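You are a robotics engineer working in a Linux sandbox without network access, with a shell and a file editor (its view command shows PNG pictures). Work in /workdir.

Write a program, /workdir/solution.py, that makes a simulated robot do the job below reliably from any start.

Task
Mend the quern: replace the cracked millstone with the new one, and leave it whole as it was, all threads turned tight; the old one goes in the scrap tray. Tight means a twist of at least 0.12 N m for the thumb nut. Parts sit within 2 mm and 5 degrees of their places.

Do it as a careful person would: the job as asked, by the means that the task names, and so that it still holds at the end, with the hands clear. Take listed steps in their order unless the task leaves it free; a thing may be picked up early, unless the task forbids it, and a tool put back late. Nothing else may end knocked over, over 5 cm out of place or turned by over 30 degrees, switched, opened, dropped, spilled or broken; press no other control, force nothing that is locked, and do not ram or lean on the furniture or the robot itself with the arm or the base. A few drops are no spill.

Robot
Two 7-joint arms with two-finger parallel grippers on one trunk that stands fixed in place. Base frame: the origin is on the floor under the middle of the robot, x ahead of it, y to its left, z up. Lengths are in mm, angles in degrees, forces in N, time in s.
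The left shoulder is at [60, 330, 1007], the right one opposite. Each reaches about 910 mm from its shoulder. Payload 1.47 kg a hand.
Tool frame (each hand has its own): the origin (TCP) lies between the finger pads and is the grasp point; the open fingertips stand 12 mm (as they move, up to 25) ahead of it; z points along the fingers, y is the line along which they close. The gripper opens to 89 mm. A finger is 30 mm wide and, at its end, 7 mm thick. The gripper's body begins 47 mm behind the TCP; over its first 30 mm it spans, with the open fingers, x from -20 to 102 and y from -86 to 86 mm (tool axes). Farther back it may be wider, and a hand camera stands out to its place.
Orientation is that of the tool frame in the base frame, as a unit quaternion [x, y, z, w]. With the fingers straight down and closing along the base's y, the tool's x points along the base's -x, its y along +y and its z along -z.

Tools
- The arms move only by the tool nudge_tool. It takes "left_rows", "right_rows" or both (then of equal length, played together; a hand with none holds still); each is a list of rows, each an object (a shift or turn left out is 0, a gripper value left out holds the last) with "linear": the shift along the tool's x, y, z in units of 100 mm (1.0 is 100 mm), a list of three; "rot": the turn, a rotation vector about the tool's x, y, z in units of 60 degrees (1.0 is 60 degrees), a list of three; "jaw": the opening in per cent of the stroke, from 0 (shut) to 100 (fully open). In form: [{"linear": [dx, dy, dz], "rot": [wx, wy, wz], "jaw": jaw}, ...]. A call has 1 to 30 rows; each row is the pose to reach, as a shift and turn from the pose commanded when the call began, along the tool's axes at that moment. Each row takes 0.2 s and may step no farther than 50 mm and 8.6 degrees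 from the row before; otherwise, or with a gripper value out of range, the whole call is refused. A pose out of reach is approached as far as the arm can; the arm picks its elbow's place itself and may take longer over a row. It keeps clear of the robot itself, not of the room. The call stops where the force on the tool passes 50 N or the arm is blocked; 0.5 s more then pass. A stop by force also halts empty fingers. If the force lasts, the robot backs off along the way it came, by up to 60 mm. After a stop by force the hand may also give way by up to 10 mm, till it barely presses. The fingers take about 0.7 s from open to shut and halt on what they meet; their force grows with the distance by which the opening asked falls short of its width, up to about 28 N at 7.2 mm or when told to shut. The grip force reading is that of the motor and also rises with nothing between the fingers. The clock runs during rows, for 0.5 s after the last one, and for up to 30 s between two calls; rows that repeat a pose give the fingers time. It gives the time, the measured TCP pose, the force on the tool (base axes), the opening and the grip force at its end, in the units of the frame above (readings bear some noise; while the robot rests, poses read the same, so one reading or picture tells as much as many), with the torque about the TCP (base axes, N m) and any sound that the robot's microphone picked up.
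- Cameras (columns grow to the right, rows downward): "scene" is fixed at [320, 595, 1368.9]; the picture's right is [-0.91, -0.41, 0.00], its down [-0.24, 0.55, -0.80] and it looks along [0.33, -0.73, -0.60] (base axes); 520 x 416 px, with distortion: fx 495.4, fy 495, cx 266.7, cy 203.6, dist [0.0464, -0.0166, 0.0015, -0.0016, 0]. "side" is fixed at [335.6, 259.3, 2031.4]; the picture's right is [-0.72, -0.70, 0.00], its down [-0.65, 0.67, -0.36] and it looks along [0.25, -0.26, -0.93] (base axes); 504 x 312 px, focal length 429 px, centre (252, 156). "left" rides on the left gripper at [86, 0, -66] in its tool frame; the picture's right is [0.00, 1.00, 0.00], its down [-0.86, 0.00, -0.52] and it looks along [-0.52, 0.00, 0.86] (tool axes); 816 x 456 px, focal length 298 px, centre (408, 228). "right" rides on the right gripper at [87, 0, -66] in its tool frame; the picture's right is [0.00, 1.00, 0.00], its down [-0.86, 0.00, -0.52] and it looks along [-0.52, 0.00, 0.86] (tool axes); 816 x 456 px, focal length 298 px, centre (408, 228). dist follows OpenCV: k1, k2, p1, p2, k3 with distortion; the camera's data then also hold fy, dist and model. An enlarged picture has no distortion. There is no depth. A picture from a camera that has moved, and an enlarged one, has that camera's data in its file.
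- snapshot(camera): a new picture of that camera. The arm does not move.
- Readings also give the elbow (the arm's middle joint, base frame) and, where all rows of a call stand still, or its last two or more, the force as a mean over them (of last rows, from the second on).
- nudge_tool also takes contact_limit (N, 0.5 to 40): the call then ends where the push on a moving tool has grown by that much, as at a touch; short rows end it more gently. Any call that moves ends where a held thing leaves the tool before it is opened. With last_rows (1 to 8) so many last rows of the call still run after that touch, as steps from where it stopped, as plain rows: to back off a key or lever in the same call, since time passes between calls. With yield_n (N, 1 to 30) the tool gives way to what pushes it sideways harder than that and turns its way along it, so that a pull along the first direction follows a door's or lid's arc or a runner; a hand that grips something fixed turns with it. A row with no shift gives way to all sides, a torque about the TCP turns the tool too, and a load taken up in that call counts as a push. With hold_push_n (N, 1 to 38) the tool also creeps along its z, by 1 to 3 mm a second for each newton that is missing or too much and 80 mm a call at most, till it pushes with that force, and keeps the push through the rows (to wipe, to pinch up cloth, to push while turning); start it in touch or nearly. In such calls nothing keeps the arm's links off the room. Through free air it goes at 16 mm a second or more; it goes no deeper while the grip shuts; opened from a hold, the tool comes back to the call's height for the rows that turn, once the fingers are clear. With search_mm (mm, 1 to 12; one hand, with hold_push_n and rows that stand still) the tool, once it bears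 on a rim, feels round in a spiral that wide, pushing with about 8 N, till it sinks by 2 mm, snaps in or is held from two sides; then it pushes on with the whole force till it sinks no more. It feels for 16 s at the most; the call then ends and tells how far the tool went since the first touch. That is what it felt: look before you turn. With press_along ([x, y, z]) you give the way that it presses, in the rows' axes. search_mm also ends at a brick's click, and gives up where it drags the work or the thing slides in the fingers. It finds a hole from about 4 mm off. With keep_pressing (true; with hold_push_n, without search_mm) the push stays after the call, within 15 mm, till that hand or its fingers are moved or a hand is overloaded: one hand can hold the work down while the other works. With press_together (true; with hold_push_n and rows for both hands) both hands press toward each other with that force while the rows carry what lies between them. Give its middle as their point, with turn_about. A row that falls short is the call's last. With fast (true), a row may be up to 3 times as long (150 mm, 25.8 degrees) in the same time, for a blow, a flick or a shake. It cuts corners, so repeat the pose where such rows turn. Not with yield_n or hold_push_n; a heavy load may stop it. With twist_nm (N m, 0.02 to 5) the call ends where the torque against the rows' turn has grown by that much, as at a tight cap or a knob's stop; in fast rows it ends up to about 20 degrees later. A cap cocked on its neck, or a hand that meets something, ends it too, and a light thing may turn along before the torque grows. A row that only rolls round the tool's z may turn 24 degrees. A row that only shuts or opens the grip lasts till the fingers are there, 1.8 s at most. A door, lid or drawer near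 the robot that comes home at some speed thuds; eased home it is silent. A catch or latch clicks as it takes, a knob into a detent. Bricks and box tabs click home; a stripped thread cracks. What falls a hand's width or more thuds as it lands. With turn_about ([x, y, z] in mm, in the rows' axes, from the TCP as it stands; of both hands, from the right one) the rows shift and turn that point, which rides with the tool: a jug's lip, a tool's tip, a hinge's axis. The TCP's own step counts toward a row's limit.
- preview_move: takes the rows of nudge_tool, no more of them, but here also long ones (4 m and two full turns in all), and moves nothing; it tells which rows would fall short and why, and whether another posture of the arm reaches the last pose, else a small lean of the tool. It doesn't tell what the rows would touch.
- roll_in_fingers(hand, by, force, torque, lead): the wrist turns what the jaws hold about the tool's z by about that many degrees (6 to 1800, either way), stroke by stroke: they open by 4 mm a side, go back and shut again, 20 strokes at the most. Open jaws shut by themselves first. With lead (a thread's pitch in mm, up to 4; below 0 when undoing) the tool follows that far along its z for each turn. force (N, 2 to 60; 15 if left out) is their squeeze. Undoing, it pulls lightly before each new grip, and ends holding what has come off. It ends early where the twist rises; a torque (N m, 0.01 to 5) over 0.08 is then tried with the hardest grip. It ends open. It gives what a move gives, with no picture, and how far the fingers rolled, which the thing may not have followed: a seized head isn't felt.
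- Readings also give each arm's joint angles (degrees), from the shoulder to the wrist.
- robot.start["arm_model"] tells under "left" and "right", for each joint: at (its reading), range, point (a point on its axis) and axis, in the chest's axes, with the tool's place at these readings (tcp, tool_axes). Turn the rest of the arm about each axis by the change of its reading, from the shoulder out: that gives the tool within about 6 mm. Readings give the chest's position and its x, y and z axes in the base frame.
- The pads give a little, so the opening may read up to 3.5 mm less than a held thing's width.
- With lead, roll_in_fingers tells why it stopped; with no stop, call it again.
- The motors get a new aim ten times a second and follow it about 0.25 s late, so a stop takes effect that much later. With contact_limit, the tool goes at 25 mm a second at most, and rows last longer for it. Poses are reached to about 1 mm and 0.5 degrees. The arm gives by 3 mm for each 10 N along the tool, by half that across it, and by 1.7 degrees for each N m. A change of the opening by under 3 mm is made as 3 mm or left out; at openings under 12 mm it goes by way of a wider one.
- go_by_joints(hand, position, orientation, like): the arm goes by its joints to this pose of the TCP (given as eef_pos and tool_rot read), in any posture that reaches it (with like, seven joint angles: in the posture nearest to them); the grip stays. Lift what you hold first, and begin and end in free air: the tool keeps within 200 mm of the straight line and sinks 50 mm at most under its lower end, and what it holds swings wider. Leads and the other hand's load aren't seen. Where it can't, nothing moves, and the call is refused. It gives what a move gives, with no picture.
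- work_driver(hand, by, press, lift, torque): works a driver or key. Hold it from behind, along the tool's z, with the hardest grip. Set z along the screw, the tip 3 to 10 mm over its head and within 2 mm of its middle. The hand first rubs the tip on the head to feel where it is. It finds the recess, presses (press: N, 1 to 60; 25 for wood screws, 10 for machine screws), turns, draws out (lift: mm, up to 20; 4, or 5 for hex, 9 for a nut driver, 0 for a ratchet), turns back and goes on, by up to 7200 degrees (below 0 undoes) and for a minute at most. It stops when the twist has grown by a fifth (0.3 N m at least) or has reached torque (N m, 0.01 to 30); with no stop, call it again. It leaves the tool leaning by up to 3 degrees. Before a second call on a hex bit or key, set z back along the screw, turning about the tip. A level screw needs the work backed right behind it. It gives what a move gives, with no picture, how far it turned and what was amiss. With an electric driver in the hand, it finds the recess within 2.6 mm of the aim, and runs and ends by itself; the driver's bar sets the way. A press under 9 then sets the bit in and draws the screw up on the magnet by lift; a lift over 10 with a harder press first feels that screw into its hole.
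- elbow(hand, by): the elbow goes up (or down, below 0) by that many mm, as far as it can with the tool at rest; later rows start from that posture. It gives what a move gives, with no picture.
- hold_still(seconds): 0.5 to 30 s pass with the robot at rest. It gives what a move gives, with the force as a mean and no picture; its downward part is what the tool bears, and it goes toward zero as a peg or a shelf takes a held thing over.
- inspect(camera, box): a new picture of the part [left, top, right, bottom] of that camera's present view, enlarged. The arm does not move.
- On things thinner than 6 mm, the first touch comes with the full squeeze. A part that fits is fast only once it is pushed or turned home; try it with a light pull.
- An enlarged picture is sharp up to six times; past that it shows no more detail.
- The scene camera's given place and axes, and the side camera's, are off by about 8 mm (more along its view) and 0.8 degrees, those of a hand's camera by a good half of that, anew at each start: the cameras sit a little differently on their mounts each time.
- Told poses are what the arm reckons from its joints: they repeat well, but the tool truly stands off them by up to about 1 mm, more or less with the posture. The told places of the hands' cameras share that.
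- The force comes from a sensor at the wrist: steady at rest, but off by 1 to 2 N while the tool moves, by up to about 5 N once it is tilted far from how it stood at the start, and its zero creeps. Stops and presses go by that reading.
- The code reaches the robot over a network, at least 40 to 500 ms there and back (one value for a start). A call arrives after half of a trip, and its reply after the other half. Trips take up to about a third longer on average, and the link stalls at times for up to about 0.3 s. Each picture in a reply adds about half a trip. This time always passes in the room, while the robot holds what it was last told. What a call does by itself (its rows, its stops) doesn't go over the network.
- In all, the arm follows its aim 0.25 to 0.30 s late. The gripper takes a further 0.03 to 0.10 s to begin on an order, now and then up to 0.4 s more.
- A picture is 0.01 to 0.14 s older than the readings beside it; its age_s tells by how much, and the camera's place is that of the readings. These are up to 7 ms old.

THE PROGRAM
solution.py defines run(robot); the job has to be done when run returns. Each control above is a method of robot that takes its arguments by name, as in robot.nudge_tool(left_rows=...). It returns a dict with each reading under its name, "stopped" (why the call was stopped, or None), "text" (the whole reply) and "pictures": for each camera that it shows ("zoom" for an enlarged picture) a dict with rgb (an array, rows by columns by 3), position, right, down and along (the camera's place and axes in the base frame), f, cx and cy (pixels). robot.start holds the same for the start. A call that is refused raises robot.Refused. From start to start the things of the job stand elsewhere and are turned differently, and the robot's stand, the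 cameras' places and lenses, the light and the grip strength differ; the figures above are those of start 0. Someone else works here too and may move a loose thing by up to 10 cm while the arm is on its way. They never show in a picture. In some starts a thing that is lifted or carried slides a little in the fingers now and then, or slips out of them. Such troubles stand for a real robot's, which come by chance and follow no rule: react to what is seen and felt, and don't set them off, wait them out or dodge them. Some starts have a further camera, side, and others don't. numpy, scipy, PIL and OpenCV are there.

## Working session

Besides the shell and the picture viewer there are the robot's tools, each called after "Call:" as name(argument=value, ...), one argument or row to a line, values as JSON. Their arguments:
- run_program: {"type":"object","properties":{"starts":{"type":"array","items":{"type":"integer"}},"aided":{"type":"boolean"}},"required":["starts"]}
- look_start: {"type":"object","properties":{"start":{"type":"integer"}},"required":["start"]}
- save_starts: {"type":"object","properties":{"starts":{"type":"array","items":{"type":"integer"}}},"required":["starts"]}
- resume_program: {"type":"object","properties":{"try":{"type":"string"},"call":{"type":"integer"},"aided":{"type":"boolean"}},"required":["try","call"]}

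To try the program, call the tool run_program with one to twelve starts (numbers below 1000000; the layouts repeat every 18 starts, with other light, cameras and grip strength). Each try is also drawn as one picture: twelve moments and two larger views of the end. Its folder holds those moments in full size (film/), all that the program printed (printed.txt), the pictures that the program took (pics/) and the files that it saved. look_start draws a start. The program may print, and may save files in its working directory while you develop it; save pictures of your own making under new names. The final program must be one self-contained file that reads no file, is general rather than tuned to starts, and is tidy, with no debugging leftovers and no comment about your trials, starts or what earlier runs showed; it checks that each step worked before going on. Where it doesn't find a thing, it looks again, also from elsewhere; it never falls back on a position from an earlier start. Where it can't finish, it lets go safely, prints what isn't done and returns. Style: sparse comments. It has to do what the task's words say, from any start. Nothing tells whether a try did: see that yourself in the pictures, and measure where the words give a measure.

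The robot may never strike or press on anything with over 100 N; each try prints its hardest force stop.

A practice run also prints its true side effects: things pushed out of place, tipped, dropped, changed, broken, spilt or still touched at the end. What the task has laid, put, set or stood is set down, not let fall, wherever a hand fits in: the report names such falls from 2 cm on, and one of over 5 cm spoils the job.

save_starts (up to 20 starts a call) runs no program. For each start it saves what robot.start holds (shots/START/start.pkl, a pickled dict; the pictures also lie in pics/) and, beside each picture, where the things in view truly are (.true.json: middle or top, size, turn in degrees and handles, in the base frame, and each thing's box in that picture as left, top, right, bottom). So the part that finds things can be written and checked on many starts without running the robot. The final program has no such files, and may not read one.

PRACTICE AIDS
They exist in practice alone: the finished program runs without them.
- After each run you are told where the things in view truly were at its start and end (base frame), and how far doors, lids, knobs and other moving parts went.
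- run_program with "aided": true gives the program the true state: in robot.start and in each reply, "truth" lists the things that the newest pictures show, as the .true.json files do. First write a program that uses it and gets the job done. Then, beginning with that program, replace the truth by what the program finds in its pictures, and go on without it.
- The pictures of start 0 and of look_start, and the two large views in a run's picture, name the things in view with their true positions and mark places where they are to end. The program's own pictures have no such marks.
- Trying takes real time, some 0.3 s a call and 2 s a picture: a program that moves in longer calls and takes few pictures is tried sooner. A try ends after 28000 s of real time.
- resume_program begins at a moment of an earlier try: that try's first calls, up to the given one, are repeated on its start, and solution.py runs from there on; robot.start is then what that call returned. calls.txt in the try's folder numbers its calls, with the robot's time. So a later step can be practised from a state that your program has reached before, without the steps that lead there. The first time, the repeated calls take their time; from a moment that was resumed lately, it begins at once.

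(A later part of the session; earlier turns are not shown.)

```bash
cd /workdir && cat src/g_scene.py
```

```text
# ---------------------------------------------------------------- knowing where things are

class Bench:
    """The things on the table, and the hands' ways to find them and to move among them."""

    def __init__(self, robot):
        self.robot = robot
        self.hands = [Hand(robot, "right"), Hand(robot, "left")]
        stone, stone_grips = stone_shape(Shape()), [(0, 0, 13)]
        self.quern = Thing("quern", base_shape(Shape()), "dark", (0, 0, 30), 66, 1)
        self.tray = Thing("scrap tray", tray_shape(Shape(3)), "white", (0, 0, 15), 62, 180)
        self.old = Thing("cracked stone", stone, "brown", (0, 0, 15), 30, 180, BED_TOP, stone_grips)
        self.new = Thing("new stone", stone, "grey", (0, 0, 15), 30, 180, BED_TOP, stone_grips)
        self.crank = Thing("crank", crank_shape(Shape()), "red", (3, 0, 4), 13, 360, STONE_TOP, [(0, 0, 4), (49, 0, 27)])
        self.nut = Thing("thumb nut", nut_shape(Shape(1)), "brass", (0, 0, 13), 16, 30, SHOULDER, [(0, 0, 18)])
        self.things = [self.quern, self.tray, self.old, self.new, self.crank, self.nut]
        self.on_spindle = {self.old: (BED_TOP, 0), self.crank: (STONE_TOP, 0), self.nut: (SHOULDER, 0)}
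        self.table = self.crank_yaw = None

    @property
    def worker(self):
        return self.hands[0]

    def known(self, *left_out):
        return [(thing.shape, thing.pose) for thing in self.things if thing.pose is not None and thing not in left_out]

    def screens(self, view, thing):
        """What may hide the thing in this view."""
        return self.known(thing) + view.load

    def place(self, thing, pose):
        """Notes a thing's pose (None: unknown); what is on the spindle goes with the quern."""
        if pose is not None and (not thing.grips or (tilt_of(pose) < 4 and pose[2, 3] < self.table.z + 2.5)):
            pose = standing(*pose[:2, 3], self.table.z, yaw_of(pose))
        if thing.pose is not None:
            thing.last_seen = thing.centre
        thing.pose = pose
        if thing is self.quern:
            for part, (height, yaw) in self.on_spindle.items():
                part.pose = None if pose is None else standing(*pose[:2, 3], self.table.z + height, yaw)

    def threaded(self, pose):
        """Whether a part in this pose has the spindle through it."""
        return (self.quern.pose is not None and apart(pose, self.quern.pose) < 3.5 and tilt_of(pose) < 10
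                and pose[2, 3] < self.table.z + SPINDLE_TOP)

    def release(self, hand):
        part, hand.part = hand.part, None
        self.place(part, hand.pose @ hand.grip)
        if self.threaded(part.pose):
            self.on_spindle[part] = part.pose[2, 3] - self.table.z, yaw_of(part.pose)
        hand.set_jaws(hand.width + 14)
        hand.aim = hand.pose

    def choose_worker(self, quern, part=None):
        """The work on the quern falls to a hand that reaches it, and if possible the part too."""
        def trouble(hand):
            return hand.awkward(quern[:3, 3] + 150 * UP), 0 if part is None else hand.awkward(part[:3, 3]), hand.sign

        if not any(hand.part for hand in self.hands):
            self.hands.sort(key=trouble)

    # moving

    def travel(self, hand, goal, opening=None):
        """Goes to the goal, or as near above it as is clear. What is held is carried low."""
        self.make_way(hand)
        self.cross(hand, goal, opening)

    def make_way(self, hand):
        self.withdraw(self.hands[hand is self.hands[0]])

    def go_near(self, hand, goal):
        with suppress(OutOfReach):
            self.travel(hand, hand.pulled_in(goal), None if hand.part else Hand.OPEN)

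    def withdraw(self, hand):
        home = pointing_down(570, hand.sign * 500, self.table.z + 290, hand.sign * 60)
        if apart(hand.pose, home) > 40:
            self.cross(hand, home)
            if hand.twisted() and not hand.part:
                hand.untwist()

    def get_ready(self, hand):
        self.make_way(hand)
        if hand.twisted():
            self.withdraw(hand)

    def cross(self, hand, goal, opening=None):
        points = [hand_points(round(width)) for width in (hand.opening, opening) if width is not None]
        if hand.part:
            points.append(apply(hand.grip, hand.part.shape.edges[::2, 0]))
        points, step = np.vstack(points), 18 if hand.part else 36
        heights = self.table.heights(self.known(), margin=10)
        poses = [hand.aim] + hand.route([goal], step)
        levels = np.array([pose[2, 3] for pose in poses])
        lost = any(thing.pose is None and thing is not hand.part for thing in self.things)
        least = levels + (40 if lost else 10) - [self.table.clearance(heights, apply(pose, points)) for pose in poses]
        if apart(hand.aim, goal) > 60:
            lowest = levels - [apply(pose, points)[:, 2].min() for pose in poses]
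            least[1:-1] = np.maximum(least, self.table.z + lowest + (32 if hand.part else 150))[1:-1]
            least[0] = max(least[0], min(levels[0] + 60 * (not hand.part), least[1]))
        first, last = (raised(poses[k], max(least[k] - levels[k], 0)) for k in (0, -1))
        least[[0, -1]] = first[2, 3], last[2, 3]
        wide = ndimage.maximum_filter1d(least if hand.part else np.maximum(least, levels), 3)
        arch = np.minimum(np.maximum.accumulate(wide), np.maximum.accumulate(wide[::-1])[::-1])
        limit = max(hand.overreach(first), hand.overreach(last), 0)
        poses = [hand.pulled_in(raised(pose, lift), limit) for pose, lift in zip(poses, arch - levels)]
        if hand.part and first[2, 3] > levels[0] + 3 and hand.move([first], 5, contact_limit=12):
            name = hand.part.name
            self.release(hand)
            raise Again(f"the {name} doesn't come free")
        if opening is not None and first[2, 3] > levels[0] + 3:
            hand.move([first])
        hand.move([first, *poses, last], step + 1, opening)

    # looking

    def get_bearings(self):
        """Finds the quern and the table's height, and calibrates both hand cameras on the quern."""
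        views = [View(self.robot.start["pictures"][hand.side], hand) for hand in self.hands]
        for attempt in range(4):
            self.table = Table(table_height(views))
            for view in views:
                view.hand.table_tint = table_tint(view, self.table.z)
            for point in patches(views, self.quern, (600, 0), (250, 450), [self.table.z + 25])[:3]:
                guess = standing(point[0], point[1], self.table.z)
                self.choose_worker(guess)
                if self.worker.overreach(pointing_down(*point + 120 * UP, 0)) < 30 and self.calibrate_on(guess):
                    return
            for hand in self.hands:
                self.cross(hand, pointing_down(400 + 40 * attempt, hand.sign * 220, self.table.z + 330, 0))
            views = [hand.look() for hand in self.hands]
        raise Failed("the quern wasn't found")

    def circle(self, hand, pose):
        """Sightings of the whole quern from five sides, or None if it isn't there or was moved meanwhile."""
        sightings = []
        self.get_ready(hand)
        for k, (height, roll, x, y) in enumerate([(270, 20, -30, 0), (200, 20, 0, 30), (215, 110, 25, -25),
                                                  (195, 200, -25, 0), (215, 290, 0, -30)]):
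            self.go_near(hand, standing(*pose[:3, 3], hand.sign * roll) @ pointing_down(x, y, height, 0))
            view = hand.look(pose[:3, 3] + 60 * UP, 85 if k else 130)
            before, pose = pose, sight_quern(view, pose)
            if match([view], WHOLE_QUERN, pose) < 0.42 or (k and apart(before, pose) > 25):
                return None
            sightings.append((view.told, inverse(view.camera) @ pose))
        return sightings

    def calibrate_on(self, guess):
        worker, helper = self.hands
        sightings = self.circle(worker, guess)
        if not sightings:
            return False
        pose = calibrate(worker, sightings)
        top = pointing_down(*pose[:2, 3], pose[2, 3] + NUT_TOP + fingertip(0), worker.sign * 200)
        self.travel(worker, raised(top, 22), 0)
        worker.set_jaws(0)
        touched = worker.feel(raised(top, -14), 2.5)
        z = worker.pose[2, 3] - NUT_TOP - fingertip(0)
        worker.move([raised(top, 50)])
        if not touched or abs(z - pose[2, 3]) > 14:
            return False
        self.table = Table(z)
        pose = calibrate(worker, sightings, z)
        sightings = self.circle(helper, pose)
        if not sightings:
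            return False
        calibrate(helper, sightings, z)
        self.on_spindle = {part: (part.seat, yaw_of(pose)) for part in self.on_spindle}
        self.place(self.quern, pose)
        return True

    def survey(self, attempt=0):
        """Wide views of the table; notes it if the quern or the tray has been moved."""
        hand, views = self.worker, []
        x, y = (580, 0) if self.quern.pose is None else self.quern.pose[:2, 3]
        for dx, dy, roll in [[(-160, 230, 10), (-160, -170, 10), (0, -60, 90)],
                             [(40, 260, 90), (40, -150, 270), (-200, 0, 10)],
                             [(-100, -220, 300), (-100, 330, 70), (60, 0, 180)]][attempt % 3]:
            pose = pointing_down(max(x + dx, 390), y + hand.sign * dy, self.table.z + 310, hand.sign * roll, 10)
            self.go_near(hand, pose)
            views.append(hand.look())
        for thing in (self.quern, self.tray):
            if thing.pose is not None and match(views, thing.shape, thing.pose, self.screens(views[0], thing), 2) < 0.3:
                self.place(thing, None)
        self.table.chart(views, self.known())
        return views

    def ceiling(self, cells):
        return self.table.at(self.table.heights(self.known(), margin=25, clutter=False), cells) + 45

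    def find(self, *things):
        """Searches the whole table for these things, and for the quern and the tray if they are missing."""
        for attempt in range(4):
            views = self.survey(attempt)
            wanted = [thing for thing in dict.fromkeys((self.quern, self.tray) + things) if thing.pose is None]
            for thing in wanted:
                heights = self.table.z + (np.arange(5, 150, 10) if thing.grips else thing.middle[2:])
                points = patches(views, thing, (600, 0), (320, 700), heights, self.ceiling)
                points = [point for point in points if self.table.at(self.table.top, point)][:8]
                for point in sorted(points, key=lambda point: np.hypot(*(point - thing.last_seen)[:2]) > 130)[:3]:
                    if thing.pose is None:
                        self.examine(thing, point, attempt)
            self.table.chart(views, self.known())
            missing = [thing.name for thing in wanted if thing.pose is None]
            if not missing:
                return
        raise Failed(f"the {' and the '.join(missing)} can't be found")

    def examine(self, thing, point, attempt=0):
        """Takes two close views of the place and notes the thing's pose if it is there."""
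        over = pointing_down(*point + (55 + thing.radius) * UP, 0)
        hand = min(self.hands, key=lambda hand: (not hand.part, hand.awkward(over[:3, 3])))
        if hand.overreach(over) > 90:
            return
        views = []
        for roll in (30, 120) if attempt % 2 == 0 else (290, 200):
            self.go_near(hand, over @ turn(z=-hand.sign * roll))
            views.append(hand.look(point, thing.radius + 48))
        heights = point[2] + (np.arange(-28, 29, 4) if thing.grips else np.zeros(1))
        closer = patches(views, thing, point, (2.5 * thing.radius,) * 2, heights)[:1] if thing.grips else []
        for near in closer + [point]:
            pose, quality = recognise(views, thing, near, self.screens(views[0], thing), self.table.z)
            if quality > 0.45 and self.possible(thing, pose):
                self.place(thing, pose)
                if thing is self.nut and self.threaded(pose):
                    self.on_spindle[thing] = pose[2, 3] - self.table.z, 0
                return

    def possible(self, thing, pose):
        points = apply(pose, thing.shape.edges[::5, 0])
        return points[:, 2].min() > self.table.z - 5 and all(
            shape.depth(apply(inverse(at), points)).max() < 4 for shape, at in self.known(thing))

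    def confirm(self, view, thing):
        """Refines a thing's pose from the view; it has to be about where it was."""
        others, shape = self.screens(view, thing), thing.shape
        if thing in self.on_spindle:
            pose = scan([view], shape, spins(thing.pose, thing.period), grid(1, 0, 0, 12), 1, others)[0]
            pose = refine([view], shape, pose, [0.3, 0.3, 3, 0.3, 0.3, 8], others)
        else:
            pose = scan([view], shape, [thing.pose], grid(2, 16, 16, 0), 1.5, others)[0]
            pose = refine([view], shape, pose, [5, 5, 0.05, 0.05, 0.05, min(thing.period / 20, 8)], others)
        if match([view], shape, pose, others, 0.6) < 0.4:
            self.on_spindle.pop(thing, None)
            self.place(thing, None)
            raise Again(f"the {thing.name} isn't where it was")
        if thing in self.on_spindle:
            self.on_spindle[thing] = pose[2, 3] - self.table.z, yaw_of(pose)
        self.place(thing, pose)

    def confirm_quern(self, hand):
        view = hand.look(self.quern.pose[:3, 3] + 85 * UP, 72)
        if hand.part:
            self.measure_grip(view)
        self.confirm(view, self.quern)
        return view

    def measure_grip(self, view):
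        """Finds how the held part sits in the fingers."""
        hand, part = view.hand, view.hand.part
        pivot = shift(z=apply(hand.grip, part.grips[0])[2])
        poses = [view.tool @ pivot @ turn(y=lean) @ inverse(pivot) @ hand.grip for lean in (0, -9, 9, -18, 18)]
        poses = poses[:1] + scan([view], part.shape, poses, grid(1.5, 9, 0, 14) @ view.tool[:3, :3].T, 1.2, keep=5)
        poses = [refine([view], part.shape, pose, [4, 0.5, 4, 1.5, 6, 8], (), part.middle, view.tool) for pose in poses]
        pose = max(poses, key=lambda pose: match([view], part.shape, pose))
        axis = view.tool[:3, :3] @ hand.grip[:3, 2]
        bend = np.cross(pose[:3, 2], axis)
        if np.linalg.norm(bend) < np.radians(2.5):
            pose = shift(*pose[:3, 3]) @ turn(*np.degrees(bend)) @ shift(*-pose[:3, 3]) @ pose
            pose = refine([view], part.shape, pose, [4, 0.5, 4, 0.01, 0.01, 8], (), part.middle, view.tool)
        hand.sure = match([view], part.shape, pose) > 0.38
        if hand.sure:
            hand.grip = inverse(view.tool) @ pose
```

```bash
cd /workdir && cat src/h_handle.py
```

```text
# ---------------------------------------------------------------- picking up and setting down

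def righting(axis, yaw, pitch):
    """The pitch at which to set down a part that was gripped at this yaw and pitch, and a cost for what is left."""
    along, across, up = axis @ turn(z=yaw)[:3, :3]
    lean = np.degrees(np.arctan2(along, up))
    if abs(across) > 0.25:
        return pitch, 80
    for goals, slack, cost in (([0], 32, 0), ([-90, 90] if abs(lean) > 110 else [], 8, 20)):
        for goal in goals:
            wanted = pitch + wrap(goal - lean)
            release = np.clip(wanted, -28, 60)
            if abs(wanted - release) <= slack:
                return release, cost + abs(wanted - release) / 5
    return pitch, 45


class Handler(Bench):

    def grasp_at(self, hand, part, heights, tool):
        """Centres the tool on the part: (how far it had to rise, its pose, the width), or None if there is no room."""
        local = apply(inverse(tool) @ part.pose, part.shape.edges[:, 0])
        between = local[(abs(local[:, 0]) < 16) & (local[:, 2] < 9), 1]
        width = round(np.ptp(between))
        if width > 76 or hand.overreach(tool) > 30:
            return None
        tool = tool @ shift(y=(between.min() + between.max()) / 2, z=9 - fingertip(width))
        points = np.vstack([hand_points(width), hand_points(width + 14)])
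        lift = max(1.5 - self.table.clearance(heights, apply(tool, points)), 0)
        return (lift, raised(tool, lift), width) if lift < 8.5 else None

    def grasps(self, hand, part, ready, wish):
        """Ways to grip the part and their costs. Ready ones take it upright, by its axis; others are to right it."""
        axis, keyed = part.pose[:3, 2], ready and part is self.crank
        first = yaw_of(part.pose) if abs(axis[2]) > 0.98 else np.degrees(np.arctan2(axis[1], axis[0]))
        centres, pitches = (part.grips[:1], [0]) if ready else (part.grips, [0, -15, -28, 20, 40])
        for centre, offset, pitch in product(centres, range(0, 360, 15), pitches):
            yaw = first + offset
            cost, liked = hand.strain(yaw) + abs(pitch) / 15 + keyed * abs(wrap(offset)) / 12, 0
            if not ready:
                release, left = righting(axis, yaw, pitch)
                cost, liked = cost + left + 12 * ((centre is part.grips[0]) != (axis[2] > 0.8)), 5 * (release > 30)
            elif wish:
                cost += wish(yaw)
            if not (keyed and abs(wrap(offset, 180)) > 15):
                for slide in (0, 4, -4, 8, -8):
                    yield cost + abs(slide - liked), pointing_down(*apply(part.pose, centre), yaw, pitch) @ shift(x=slide)

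    def plan_grasp(self, hand, part, ready, wish):
        self.get_ready(hand)
        heights, plans, refused = self.table.heights(self.known(part), margin=2.5), [], []
        for cost, tool in self.grasps(hand, part, ready, wish):
            plan = self.grasp_at(hand, part, heights, tool)
            if plan:
                plans.append((cost + plan[0], *plan[1:]))
        for _, tool, width in sorted(plans, key=lambda plan: plan[0]):
            if not any(np.allclose(tool[:3, :3], other) for other in refused):
                if hand.reaches(tool):
                    return tool, width
                refused.append(tool[:3, :3])
        return None

    def approach(self, hand, part, ready=True, wish=None):
        """Brings the open fingers round the part; returns its width, or None if the hand can't get there."""
        seated = part in self.on_spindle
        for _ in range(4):
            plan = self.plan_grasp(hand, part, ready, wish)
            if not plan:
                return None
            (tool, width), before = plan, part.pose
            self.travel(hand, raised(tool, 40), width + 14)
            self.confirm(self.confirm_quern(hand) if seated else hand.look(part.centre, part.radius + 38), part)
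            if apart(before, part.pose) < 3 and (part is not self.crank or angle_between(before, part.pose) < 4):
                tool = shift(*(part.pose - before)[:3, 3]) @ tool
                break
        else:
            raise Again(f"the {part.name} doesn't lie still")
        hand.move([raised(tool, hand.aim[2, 3] - tool[2, 3])], opening=width + 14)
        if hand.feel(tool, 5, step=3) > 2.5:
            hand.move([raised(hand.aim, 40)])
            self.place(self.quern if seated else part, None)
            raise Again(f"the fingers met something on their way to the {part.name}")
        return width

    def pick(self, hand, part, ready=True, wish=None):
        width = self.approach(hand, part, ready, wish)
        if width is None:
            return False
        hand.set_jaws(0)
        if hand.opening < 8 or (ready and abs(hand.opening - width) > 5):
            hand.set_jaws(width + 14)
            self.place(self.quern if part in self.on_spindle else part, None)
            raise Again(f"the fingers missed the {part.name}")
        self.take(hand, part, inverse(hand.pose) @ part.pose)
        return True

    def take(self, hand, part, grip):
        if part is self.crank and self.crank_yaw is None:
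            self.crank_yaw = yaw_of(part.pose)
        hand.part, hand.grip, hand.width, hand.sure = part, grip, hand.opening, True
        self.place(part, None)
        self.on_spindle.pop(part, None)

    def resting(self, hand, spot, yaw, pitch):
        """The tool's pose with the held part on the spot, or just over it if the fingers touch down first."""
        tool = pointing_down(0, 0, 0, yaw, pitch)
        corners = apply(tool @ hand.grip, hand.part.corners)
        low, high = corners.min(0), corners.max(0)
        bottom = np.clip(apply(tool, hand_points(hand.width))[:, 2].min(), low[2] - 12, low[2])
        return shift(*spot - np.r_[(low + high)[:2] / 2, bottom]) @ tool

    def plan_rest(self, hand, spots, pitch, liked_yaw):
        self.make_way(hand)
        heights, refused = self.table.heights(self.known(), margin=6), []
        points = np.vstack([hand_points(hand.width), hand_points(hand.width + 14)])
        yaws = sorted(liked_yaw + np.arange(0, 360, 20), key=lambda yaw: abs(wrap(yaw - liked_yaw)) / 20 + hand.strain(yaw))
        for spot in spots:
            for yaw in yaws:
                tool = self.resting(hand, spot, yaw, pitch)
                body = apply(tool, points)
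                body[:, 2] -= 4 * (body[:, 2] > spot[2] + 20)
                if hand.overreach(tool) < 0 and self.table.clearance(heights, body) > -0.5 and refused.count(yaw) < 2:
                    if hand.reaches(tool):
                        return spot, yaw
                    refused.append(yaw)
        return None

    def free_spots(self, part, takers, toppled):
        """Bare places for the part within these hands' reach: roomy, well inside the edge and near the quern."""
        table, size = self.table, np.ptp(part.corners, axis=0).max() / 2
        heights = table.heights(self.known()) - table.z
        room = table.distance(table.bare & (heights < 1))
        near = self.worker.pose if self.quern.pose is None else self.quern.pose
        cost = (np.linalg.norm(table.cells[..., :2] - near[:2, 3], axis=2)
                - 2 * np.minimum(room, size + 45) - 1.5 * np.minimum(table.distance(table.top), 110)
                - 1.5 * np.minimum(table.distance(table.clutter < 50), 160))
        if toppled:    # the hand will have to lean over it, and a new place gives new ways to grip it
            cost -= 2 * np.minimum(table.distance(heights < 50), 130)
            cost += 150 * (np.linalg.norm((table.cells - part.last_seen)[..., :2], axis=2) < 40)
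        good = room > size + 20
        for hand in self.hands:
            far = np.linalg.norm((table.cells - hand.shoulder)[..., :2], axis=2)
            cost += 150 * (far < 675)    # leaves room where both hands reach, to pass things on
            if hand in takers:
                good &= far < 675
                cost += np.maximum(far - 580, 0)
        spots = table.cells[::6, ::6][good[::6, ::6]] + table.z * UP
        return spots[np.argsort(table.at(cost, spots))][:150]

    def set_down(self, hand, spot, yaw, pitch):
        part = hand.part
        self.travel(hand, raised(self.resting(hand, spot, yaw, pitch), 14))
        self.measure_grip(hand.look(apply(hand.pose @ hand.grip, part.middle), part.radius + 20))
        drop = self.resting(hand, spot, yaw, pitch)[2, 3] - hand.aim[2, 3]
        early = hand.feel(raised(hand.aim, drop - 10), 2.5) - 10
        if early > (5 if hand.sure else 20):
            self.find()
            raise Again(f"something lies where the {part.name} was to go")
        self.release(hand)

    def put_aside(self, hand, taker):
        """Sets the held part on a bare spot that the taker can reach, as upright as the wrist can turn it."""
        part, held = hand.part, pointing_down(0, 0, 0, 0) @ hand.grip
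        pitch_now = np.degrees(np.arcsin(-(turn(z=-hand.yaw) @ hand.aim)[0, 2]))
        axis = (turn(y=pitch_now) @ held)[:3, 2]
        best, cost = righting(axis, 0, pitch_now)
        liked = hand.sign * 50 if cost > 40 else hand.sign * 130 if best > 20 else hand.yaw
        for attempt in range(2):
            spots = self.free_spots(part, {hand, taker}, toppled=cost > 15)
            for pitch in (best, 0.85 * best, 0.7 * best, pitch_now):
                plan = self.plan_rest(hand, spots, pitch, liked)
                if plan:
                    self.set_down(hand, *plan, pitch)
                    if not hand.sure or part.pose[2, 3] != self.table.z:
                        self.place(part, None)
                        hand.move([raised(hand.aim, 70)], 15)
                        self.examine(part, part.last_seen)
                    return
            self.find()
        raise Failed(f"there is no room to set the {part.name} down")

    def give_up_grip(self, hand, reason):
        hand.sure = False
        raise Again(reason)

    def held_well(self, hand):
        return hand.sure and hand.grip[2, 2] < -0.985 and np.hypot(*hand.grip[:2, 3]) < 12
```

```bash
cd /workdir && cat src/i_job.py
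```

```text
# ---------------------------------------------------------------- the job

class Mender(Handler):
    resets_left = 3

    def fetch(self, part, taker, wish=None, hold=True):
        """Gets the part upright into the taker's fingers or, without hold, onto the table."""
        for _ in range(16):
            holder = next((hand for hand in self.hands if hand.part), None)
            if hold and taker.part is part and self.held_well(taker):
                return
            if holder:
                self.put_aside(holder, taker)
            elif part.pose is None:
                self.find(part)
            elif part is self.nut and part in self.on_spindle:
                self.unscrew()
            elif not hold and tilt_of(part.pose) < 5 and part.pose[2, 3] < self.table.z + 2:
                return
            else:
                self.pick_somehow(part, taker, wish)
        raise Failed(f"the {part.name} can't be got upright")

    def pick_somehow(self, part, taker, wish):
        seated = part in self.on_spindle
        by_crank = part is self.nut and self.crank in self.on_spindle and apart(part.pose, self.quern.pose) < 90
        if by_crank and (abs(apply(inverse(self.crank.pose), part.centre) - (45, 0, -50)) < (30, 26, 50)).all():
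            return self.take_off_crank()
        hands = sorted(self.hands, key=lambda hand: (hand.awkward(part.centre), hand is not taker))
        for ready, hand in product([True, False][int(tilt_of(part.pose) > 8):2 - seated], hands):
            if self.pick(hand, part, ready, wish if hand is taker else None):
                return
        if by_crank:
            return self.take_off_crank()
        self.place(self.quern if seated else part, None)
        raise Again(f"no hand can get at the {part.name}")

    def surround_nut(self):
        """Brings the open fingers round the nut; returns how far the nut stands over its seat."""
        if self.approach(self.worker, self.nut, wish=lambda yaw: self.worker.strain(yaw, easy=40)) is None:
            raise Failed("the hand can't get at the thumb nut")
        return self.on_spindle[self.nut][0] - SHOULDER

    def unscrew(self):
        hand = self.worker
        for _ in range(8):
            self.surround_nut()
            grip = inverse(hand.pose) @ self.nut.pose
            hand.roll(-1800)
            if hand.opening < 33:
                if hand.opening < 20:
                    raise Again("the fingers lost the thumb nut")
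                return self.take(hand, self.nut, grip)
        raise Failed("the thumb nut doesn't come off")

    def take_off_nut(self):
        self.fetch(self.nut, self.worker, hold=False)

    def take_off_crank(self):
        self.fetch(self.crank, self.worker, hold=False)

    def put_in_tray(self, hand):
        def spot():
            return self.tray.pose[:3, 3] + TRAY_FLOOR * UP

        self.fetch(self.old, hand)
        plan = self.plan_rest(hand, [spot()], 0, hand.yaw)
        if not plan:
            self.give_up_grip(hand, "the hand can't get into the scrap tray")
        self.travel(hand, raised(self.resting(hand, *plan, 0), 40))
        self.confirm(hand.look(), self.tray)
        self.set_down(hand, spot(), plan[1], 0)

    def in_tray(self):
        pose = self.old.pose
        return pose is not None and (abs(apply(inverse(self.tray.pose), self.old.centre)) < (42, 37, 36)).all()

    def scrap_old_stone(self):
        hand = min(self.hands, key=lambda hand: hand.awkward(self.tray.centre + 60 * UP))
        self.resets_left -= self.in_tray()    # one that fell in is set down anew, if it can be got at
        if not self.in_tray() or self.resets_left >= 0:
            self.put_in_tray(hand)
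            self.resets_left = 0
        self.go_near(hand, pointing_down(*self.old.centre + 90 * UP, hand.yaw))
        view = hand.look(self.tray.centre, 100)
        self.confirm(view, self.tray)
        self.confirm(view, self.old)
        if not self.in_tray():
            raise Again("the cracked stone isn't in the tray")

    def line_up(self, part, yaw):
        """Holds the part over the spindle; returns the tool's pose with the part on its seat."""
        hand = self.worker

        def tool(height):
            return standing(*self.quern.pose[:2, 3], self.table.z + height, yaw) @ inverse(hand.grip)

        for _ in range(3):
            self.travel(hand, tool(SPINDLE_TOP + 11))
            self.confirm_quern(hand)
            if not self.held_well(hand):
                raise Again(f"the {part.name} sits askew in the fingers")
            if apart(hand.pose, tool(0)) < 3 and angle_between(hand.pose, tool(0)) < 5:
                hand.move([tool(SPINDLE_TOP + 4)], 4)
                return tool(part.seat)
        raise Again(f"the {part.name} can't be lined up with the spindle")

    def slide_on(self, part, yaw):
        """Puts the stone or the crank on its seat at this yaw."""
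        hand, yaws = self.worker, yaw + np.arange(0, 360, part.period)
        self.fetch(part, hand, lambda grasp: min(map(hand.strain, yaws + grasp - yaw_of(part.pose))))
        lag = yaw_of(pointing_down(0, 0, 0, 0) @ hand.grip)
        home = self.line_up(part, min(yaws, key=lambda yaw: hand.strain(yaw - lag)))
        hand.feel(raised(home, -2), 5, step=2)
        for _ in range(3):
            if hand.pose[2, 3] > home[2, 3] + 2:
                hand.press([{}] * 3, 9, search_mm=3)
        if hand.pose[2, 3] > home[2, 3] + 4:
            self.give_up_grip(hand, f"the {part.name} doesn't go on")
        self.release(hand)

    def look_down_at(self, part):
        hand = self.worker
        self.travel(hand, pointing_down(*self.quern.pose[:2, 3], self.table.z + part.seat + 70, hand.yaw), Hand.OPEN)
        self.confirm(self.confirm_quern(hand), part)

    def mount(self, part, yaw):
        hand = self.worker
        if part not in self.on_spindle:
            self.slide_on(part, yaw)
        for attempt in range(3):
            self.look_down_at(part)
            if part not in self.on_spindle or self.on_spindle[part][0] > part.seat + 1.8:
                self.fetch(part, hand, hold=False)
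                raise Again(f"the {part.name} wasn't down on its seat")
            error = wrap(yaw - yaw_of(part.pose), part.period)
            if abs(error) < 2.2 or attempt == 2 or not self.pick(hand, part):
                return
            self.measure_grip(hand.look(apply(hand.pose @ hand.grip, part.middle), part.radius + 20))
            error = wrap(yaw - yaw_of(hand.pose @ hand.grip), part.period)
            hand.move([hand.aim @ hand.grip @ turn(z=error) @ inverse(hand.grip)])
            self.release(hand)

    def fit_new_stone(self):
        self.mount(self.new, self.crank_yaw)

    def fit_crank(self):
        if self.crank not in self.on_spindle and not self.worker.part:
            self.fit_new_stone()
        self.mount(self.crank, self.crank_yaw + wrap(self.on_spindle[self.new][1] - self.crank_yaw, 60))

    def start_nut(self):
        hand = self.worker
        self.fetch(self.nut, hand)
        if self.crank not in self.on_spindle:    # it was in the way of a fallen nut
            self.fit_crank()
            self.fetch(self.nut, hand)
        home = self.line_up(self.nut, hand.sign * hand.MID_YAW + 120 + yaw_of(pointing_down(0, 0, 0, 0) @ hand.grip))
        hand.feel(raised(home, 3), 3, step=1)
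        if hand.pose[2, 3] > home[2, 3] + 8.8:
            hand.press([{}] * 3, 6, search_mm=3)
        if hand.pose[2, 3] > home[2, 3] + 9.5:
            self.give_up_grip(hand, "the thumb nut doesn't find its thread")
        rows = [{"rot": (-hand.grip[:3, 2] * k * 8 / 60).tolist()} for k in range(1, 16)]
        for _ in range(2):
            hand.press(rows, 4, turn_about=hand.grip[:3, 3].tolist())
        self.release(hand)

    def screw_on_nut(self):
        if self.nut not in self.on_spindle:
            self.start_nut()
        tight, before = False, np.inf
        for _ in range(8):
            gap = self.surround_nut()
            if tight and gap < 1.2:
                return
            if gap > 2.5 and (tight or gap > before - 0.7):
                self.unscrew()
                raise Again("the thumb nut doesn't run down its thread")
            tight, before = "torque asked" in self.worker.roll(1800, torque=NUT_TORQUE), gap
        raise Failed("the thumb nut doesn't get tight")

    def carry_out(self, step, part):
        for _ in range(10):
            try:
                lost = [] if part.pose is not None or any(hand.part for hand in self.hands) else [part]
                if lost or self.quern.pose is None or self.tray.pose is None:
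                    self.find(*lost)
                self.choose_worker(self.quern.pose, part.pose)
                return step()
            except Again as reason:
                print(f"Trying again: {reason}.")
                if isinstance(reason, Blocked):
                    self.place(self.tray, None)    # has the whole table charted anew
        raise Failed("too many things went wrong")

    def clear_off(self):
        for hand in sorted(self.hands, key=lambda hand: not hand.part):
            with suppress(Again, Failed, self.robot.Refused):
                if hand.part:
                    self.put_aside(hand, hand)
            try:
                if hand.part:
                    hand.feel(raised(hand.aim, self.table.z - hand.aim[2, 3]), 4, step=4)
                    self.release(hand)
                self.cross(hand, pointing_down(400, hand.sign * 330, self.table.z + 320, hand.sign * 30))
            except (Again, self.robot.Refused) as reason:
                print(f"The {hand.side} hand isn't clear: {reason}.")


def run(robot):
    mender = Mender(robot)
    steps = [("take off the thumb nut", mender.take_off_nut, mender.nut),
             ("take off the crank", mender.take_off_crank, mender.crank),
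             ("put the cracked stone in the scrap tray", mender.scrap_old_stone, mender.old),
             ("fit the new stone", mender.fit_new_stone, mender.new),
             ("fit the crank", mender.fit_crank, mender.crank),
             ("screw the thumb nut tight", mender.screw_on_nut, mender.nut),
             ("see that the cracked stone is still in the tray", mender.scrap_old_stone, mender.old)]
    try:
        mender.get_bearings()
        mender.carry_out(lambda: None, mender.new)
        while steps:
            mender.carry_out(*steps[0][1:])
            print(f"Done: {steps.pop(0)[0]}.")
    except Exception as reason:
        print(f"Stopped: {reason}. Not done: {'; '.join(step[0] for step in steps)}.")
    mender.clear_off()
```

```bash
cd /workdir && cat src/a_geom.py src/b_shapes.py src/c_parts.py
```

```text
"""Mend the quern: swap its cracked millstone for the new one.

Things are placed by fitting edge models to the hand cameras' pictures. The right hand does
the fine work; the left one passes it what lies beyond its reach. Units: mm, degrees, N.
"""
from contextlib import suppress
from functools import lru_cache
from itertools import product

import cv2
import numpy as np
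from scipy import ndimage
from scipy.optimize import least_squares
from scipy.spatial.transform import Rotation

cv2.setNumThreads(1)
UP = np.array([0.0, 0.0, 1.0])


class Failed(Exception):
    """The job can't go on."""


    """A step went wrong and has to begin anew."""


class Blocked(Again):
    """Something unforeseen was in the way."""


class OutOfReach(Again):
    """The arm fell short."""


# ---------------------------------------------------------------- poses (4 x 4 matrices)

def shift(x=0.0, y=0.0, z=0.0):
    pose = np.eye(4)
    pose[:3, 3] = x, y, z
    return pose


def turn(x=0.0, y=0.0, z=0.0):
    pose = np.eye(4)
    pose[:3, :3] = cv2.Rodrigues(np.radians([x, y, z]))[0]
    return pose


def inverse(pose):
    return np.linalg.inv(pose)


def apply(pose, points):
    return np.asarray(points) @ pose[:3, :3].T + pose[:3, 3]


def unit(vectors):
    return vectors / np.maximum(np.linalg.norm(vectors, axis=-1, keepdims=True), 1e-9)


def wrap(angle, period=360.0):
    return (angle + period / 2) % period - period / 2


def yaw_of(pose):
    return np.degrees(np.arctan2(-pose[0, 1], pose[1, 1]))


def tilt_of(pose):
    return np.degrees(np.arccos(np.clip(pose[2, 2], -1, 1)))


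def apart(a, b):
    return np.linalg.norm(a[:2, 3] - b[:2, 3])


def raised(pose, by):
    return shift(z=by) @ pose


def rotation_vector(pose):
    return Rotation.from_matrix(pose[:3, :3]).as_rotvec(degrees=True)


def angle_between(a, b):
    return np.linalg.norm(rotation_vector(inverse(a) @ b))


def standing(x, y, z, yaw=0.0):
    return shift(x, y, z) @ turn(z=yaw)


def pointing_down(x, y, z, yaw, pitch=0.0):
    """Tool pose; a positive pitch lifts the camera's side and steepens its view."""
    return standing(x, y, z, yaw) @ turn(y=pitch) @ turn(y=180)


# ---------------------------------------------------------------- shapes

def polygon(sides, start=0.0):
    angles = np.radians(start + np.arange(sides) * 360 / sides)
    return np.stack([np.cos(angles), np.sin(angles)], 1)


def rectangle(half_x, half_y):
    return np.array([[1, 1], [-1, 1], [-1, -1], [1, -1]]) * [half_x, half_y]


def rounded(half_x, half_y, radius):
    arc = polygon(16)[:5] * radius + [half_x - radius, half_y - radius]
    return np.vstack([arc, arc[::-1] * [-1, 1], -arc, arc[::-1] * [1, -1]])


def rings(outline, profile, centre):
    return np.array([np.c_[outline * scale + centre, np.full(len(outline), z)] for scale, z in profile])


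def stretch(planes, points, eye, skin):
    """The shares of the ways from the points to the eye at which they enter and leave a convex body."""
    normals, offsets = planes
    room = offsets + skin - points @ normals.T
    rate = (eye - points) @ normals.T + 1e-9
    return np.where(rate < 0, room / rate, 0).max(1), np.where(rate > 0, room / rate, 1).min(1)


class Shape:
    """Convex solids, hollows in them and flat marks, with sample points along their edges."""

    def __init__(self, spacing=1.5):
        self.spacing = spacing
        self.solids, self.corners, self.hollows, self.floors = [], [], {}, {}
        self.edges = np.zeros((0, 4, 3))    # point, direction and the normals of both faces
        self.sharp = np.zeros(0, bool)

    def add_edges(self, starts, ends, normals_a, normals_b, sharp):
        lengths = np.linalg.norm(ends - starts, axis=1)
        counts = np.maximum(np.round(lengths / self.spacing), 1).astype(int)
        rows = np.stack(np.broadcast_arrays(starts, unit(ends - starts), normals_a, normals_b), 1).repeat(counts, 0)
        way = np.concatenate([(np.arange(count) + 0.5) * length / count for count, length in zip(counts, lengths)])
        rows[:, 0] += way[:, None] * rows[:, 1]
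        self.edges = np.vstack([self.edges, rows])
        self.sharp = np.r_[self.sharp, np.full(len(rows), sharp)]

    def add_walls(self, ring, facing, bottom):
        after = np.roll(ring, -1, 1)
        sides = unit(np.cross(after[:-1] - ring[:-1], ring[1:] - ring[:-1]))
        faces = [bottom * UP, *(facing * sides), UP]
        for k in range(len(ring)):
            self.add_edges(ring[k], after[k], faces[k], faces[k + 1], True)
        for k, side in enumerate(facing * sides):
            self.add_edges(ring[k], ring[k + 1], side, np.roll(side, 1, 0), ring.shape[1] <= 6)
        normals = np.vstack([-UP, UP, *sides])
        return normals, (normals * np.vstack([ring[0, 0], ring[-1, 0], *ring[:-1]])).sum(1)

    def solid(self, outline, profile, centre=(0, 0)):
        """The outline, scaled along a profile of (scale, z) from the bottom up."""
        ring = rings(outline, profile, centre)
        self.solids.append(self.add_walls(ring, 1, -1))
        self.corners.append(ring.reshape(-1, 3))
        return self

    def hollow(self, outline, profile, through=True):
        ring, last = rings(outline, profile, (0, 0)), len(self.solids) - 1
        normals, offsets = self.add_walls(ring, -1, -1 if through else 1)
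        offsets[:2] += 50 * through, 50
        self.hollows[last] = normals, offsets
        if not through:
            self.floors[last] = ring[0]
        return self

    def mark(self, outline, scale, z, centre=(0, 0), facing=1):
        ring = rings(outline, [(scale, z)], centre)[0]
        self.add_edges(ring, np.roll(ring, -1, 0), facing * UP, facing * UP, True)
        return self

    def hides(self, points, eye):
        hidden = np.zeros(len(points), bool)
        for k, planes in enumerate(self.solids):
            enter, leave = stretch(planes, points, eye, -0.2)
            hit = enter < leave
            if k in self.hollows:
                first, last = stretch(self.hollows[k], points, eye, 0.2)
                hit &= (first > enter) | (last < leave)
            hidden |= hit
        return hidden

    def seen_edges(self, eye):
        sight = eye - self.edges[:, 0]
        front_a = (self.edges[:, 2] * sight).sum(1) > 0
        front_b = (self.edges[:, 3] * sight).sum(1) > 0
        index = np.flatnonzero((front_a != front_b) | (self.sharp & front_a))
        return index[~self.hides(self.edges[index, 0], eye)]

    def depth(self, points):
        """About how far the points lie inside (below 0: outside)."""
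        def within(planes):
            return (planes[1] - points @ planes[0].T).min(1)
        return np.max([np.minimum(within(planes), -within(self.hollows[k])) if k in self.hollows else within(planes)
                       for k, planes in enumerate(self.solids)], 0)


ROUND, SMALL, HEX = polygon(40), polygon(20), polygon(6, 30)


BED_TOP, STONE_TOP, SHOULDER, SPINDLE_TOP, NUT_TOP = 66.0, 90.0, 99.0, 109.0, 123.0
TRAY_FLOOR, BOARD_TOP, THREAD_PITCH = 4.0, 8.0, 1.25
NUT_TORQUE = 0.2


def base_shape(shape):
    shape.solid(ROUND, [(68, 0), (68, 16), (55.7, 20)])
    shape.solid(ROUND, [(55.7, 20), (55.7, 55)]).hollow(ROUND, [(51.8, 46), (51.8, 55)], through=False)
    shape.solid(ROUND, [(29, 46), (29, BED_TOP)]).solid(SMALL, [(5, BED_TOP), (5, SHOULDER)])
    return shape.solid(SMALL, [(4, SHOULDER), (4, SPINDLE_TOP - 1), (3, SPINDLE_TOP)])


def stone_shape(shape, z=0.0):
    shape.solid(ROUND, [(29, z), (29, z + 24)]).solid(HEX, [(10.4, z + 24), (10.4, z + 32)])
    shape.mark(SMALL, 5.4, z + 32).mark(SMALL, 5.4, z, facing=-1)
    return shape.mark(SMALL, 3.9, z + 24, (0, 21)).mark(SMALL, 3.9, z + 24, (0, -21))


def crank_shape(shape, z=0.0):
    shape.solid(ROUND, [(16.6, z), (16.6, z + 8)]).hollow(HEX, [(10.85, z), (10.85, z + 8)])
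    shape.solid(rectangle(20.6, 6.6), [(1, z), (1, z + 7)], (34.6, 0))
    return shape.solid(SMALL, [(6, z + 7), (8.5, z + 13.5), (8.5, z + 38), (5, z + 42.6)], (49, 0))


def nut_shape(shape, z=0.0):
    shape.solid(SMALL, [(13, z), (13, z + 3.1), (12.3, z + 4)]).solid(SMALL, [(10, z + 4), (10, z + 11)])
    return shape.solid(polygon(12), [(14, z + 11), (14, z + 22), (12, z + 24)]).mark(SMALL, 4.2, z, facing=-1)


def tray_shape(shape):
    shape.solid(rounded(65, 60, 14), [(0.97, 0), (1, 26)])
    shape.hollow(rounded(62, 57, 11), [(0.97, TRAY_FLOOR), (1, 26)], through=False)
    rim = shape.edges[:, 0, 2] > 25.9    # its other edges are lost in shadows
    shape.edges, shape.sharp = shape.edges[rim], shape.sharp[rim]
    return shape


WHOLE_QUERN = nut_shape(crank_shape(stone_shape(base_shape(Shape()), BED_TOP), STONE_TOP), SHOULDER)

# r, b and g are log(red / green), log(blue / green) and log(green), less those of the table.
COLOURS = {
    "table": lambda r, b, g: (r < 0.05) & (abs(b + 0.1) < 0.2) & (g > -1.7),
    "board": lambda r, b, g: (abs(r - 0.2) < 0.15) & (b - g / 2 < -0.08) & (b > -0.8),
    "grey": lambda r, b, g: (abs(r - 0.17) < 0.11) & (b - g / 2 > -0.08) & (g > -0.9),
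    "white": lambda r, b, g: (abs(r - 0.12) < 0.08) & (b - g / 2 > -0.08) & (g > -0.3) & (b > -0.03),
    "dark": lambda r, b, g: (r > 0.05) & (abs(g + 1.45) < 0.85),
    "brown": lambda r, b, g: (abs(r - 0.44) < 0.18) & (abs(b + 0.5) < 0.24) & (abs(g + 0.75) < 0.9),
    "brass": lambda r, b, g: (abs(r - 0.5) < 0.4) & (b < -0.9),
    "red": lambda r, b, g: (r > 0.85) & (b > -0.6),
}


class Thing:
    """Its colour shows in a patch of this radius about the middle; it repeats every period degrees."""

    def __init__(self, name, shape, colour, middle, radius, period, seat=None, grips=()):
        self.name, self.shape, self.colour = name, shape, colour
        self.middle, self.radius, self.period = np.array(middle, float), radius, period
        self.seat, self.grips = seat, grips
        self.corners = np.vstack(shape.corners)
        self.pose, self.last_seen = None, np.zeros(3)

    @property
    def centre(self):
        return apply(self.pose, self.middle)


def fingertip(opening):
    """How far the fingertips stand ahead of the TCP."""
    return np.sqrt(55 ** 2 - (opening / 2 - 8.9) ** 2) - 30


def finger_boxes(opening):
    tip, inner = fingertip(opening), opening / 2
    return [((-x, x), (side * (inner + near), side * (inner + far)), (tip - back, tip - front))
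            for side in (-1, 1)
            for x, near, far, back, front in [(15, 0.8, 7.8, 40, 0), (15, 0.8, 12.8, 70, 18), (19, 3, 38, 90, 41)]]


def finger_shape(opening):
    shape = Shape(spacing=50)
    for x, y, z in finger_boxes(opening):
        shape.solid(rectangle(x[1] + 0.5, np.ptp(y) / 2), [(1, z[0]), (1, z[1] + 0.5)], (0, np.mean(y)))
    return shape


@lru_cache(maxsize=64)
def hand_points(opening):
    """Points on the fingers, the gripper's body and its camera, in the tool frame."""
    body = [((-22, 22), (-50, 50), (-77, -47)), ((-38, 38), (-55, 55), (-220, -77)),
            ((-52, -30), (-20, 20), (-130, -85)), ((70, 112), (-22, 22), (-95, -54)),
            ((30, 80), (-10, 10), (-130, -75))]
    points = []
    for box in finger_boxes(opening) + body:
        lines = [np.linspace(a, b, int(abs(b - a) / (4 if box[2][1] > -20 else 8)) + 2) for a, b in box]
        block = np.stack(np.meshgrid(*lines), -1).reshape(-1, 3)
        points.append(block[((block == block.min(0)) | (block == block.max(0))).sum(1) >= 2 - (box[2][1] > -60)])
    return np.vstack(points)
```

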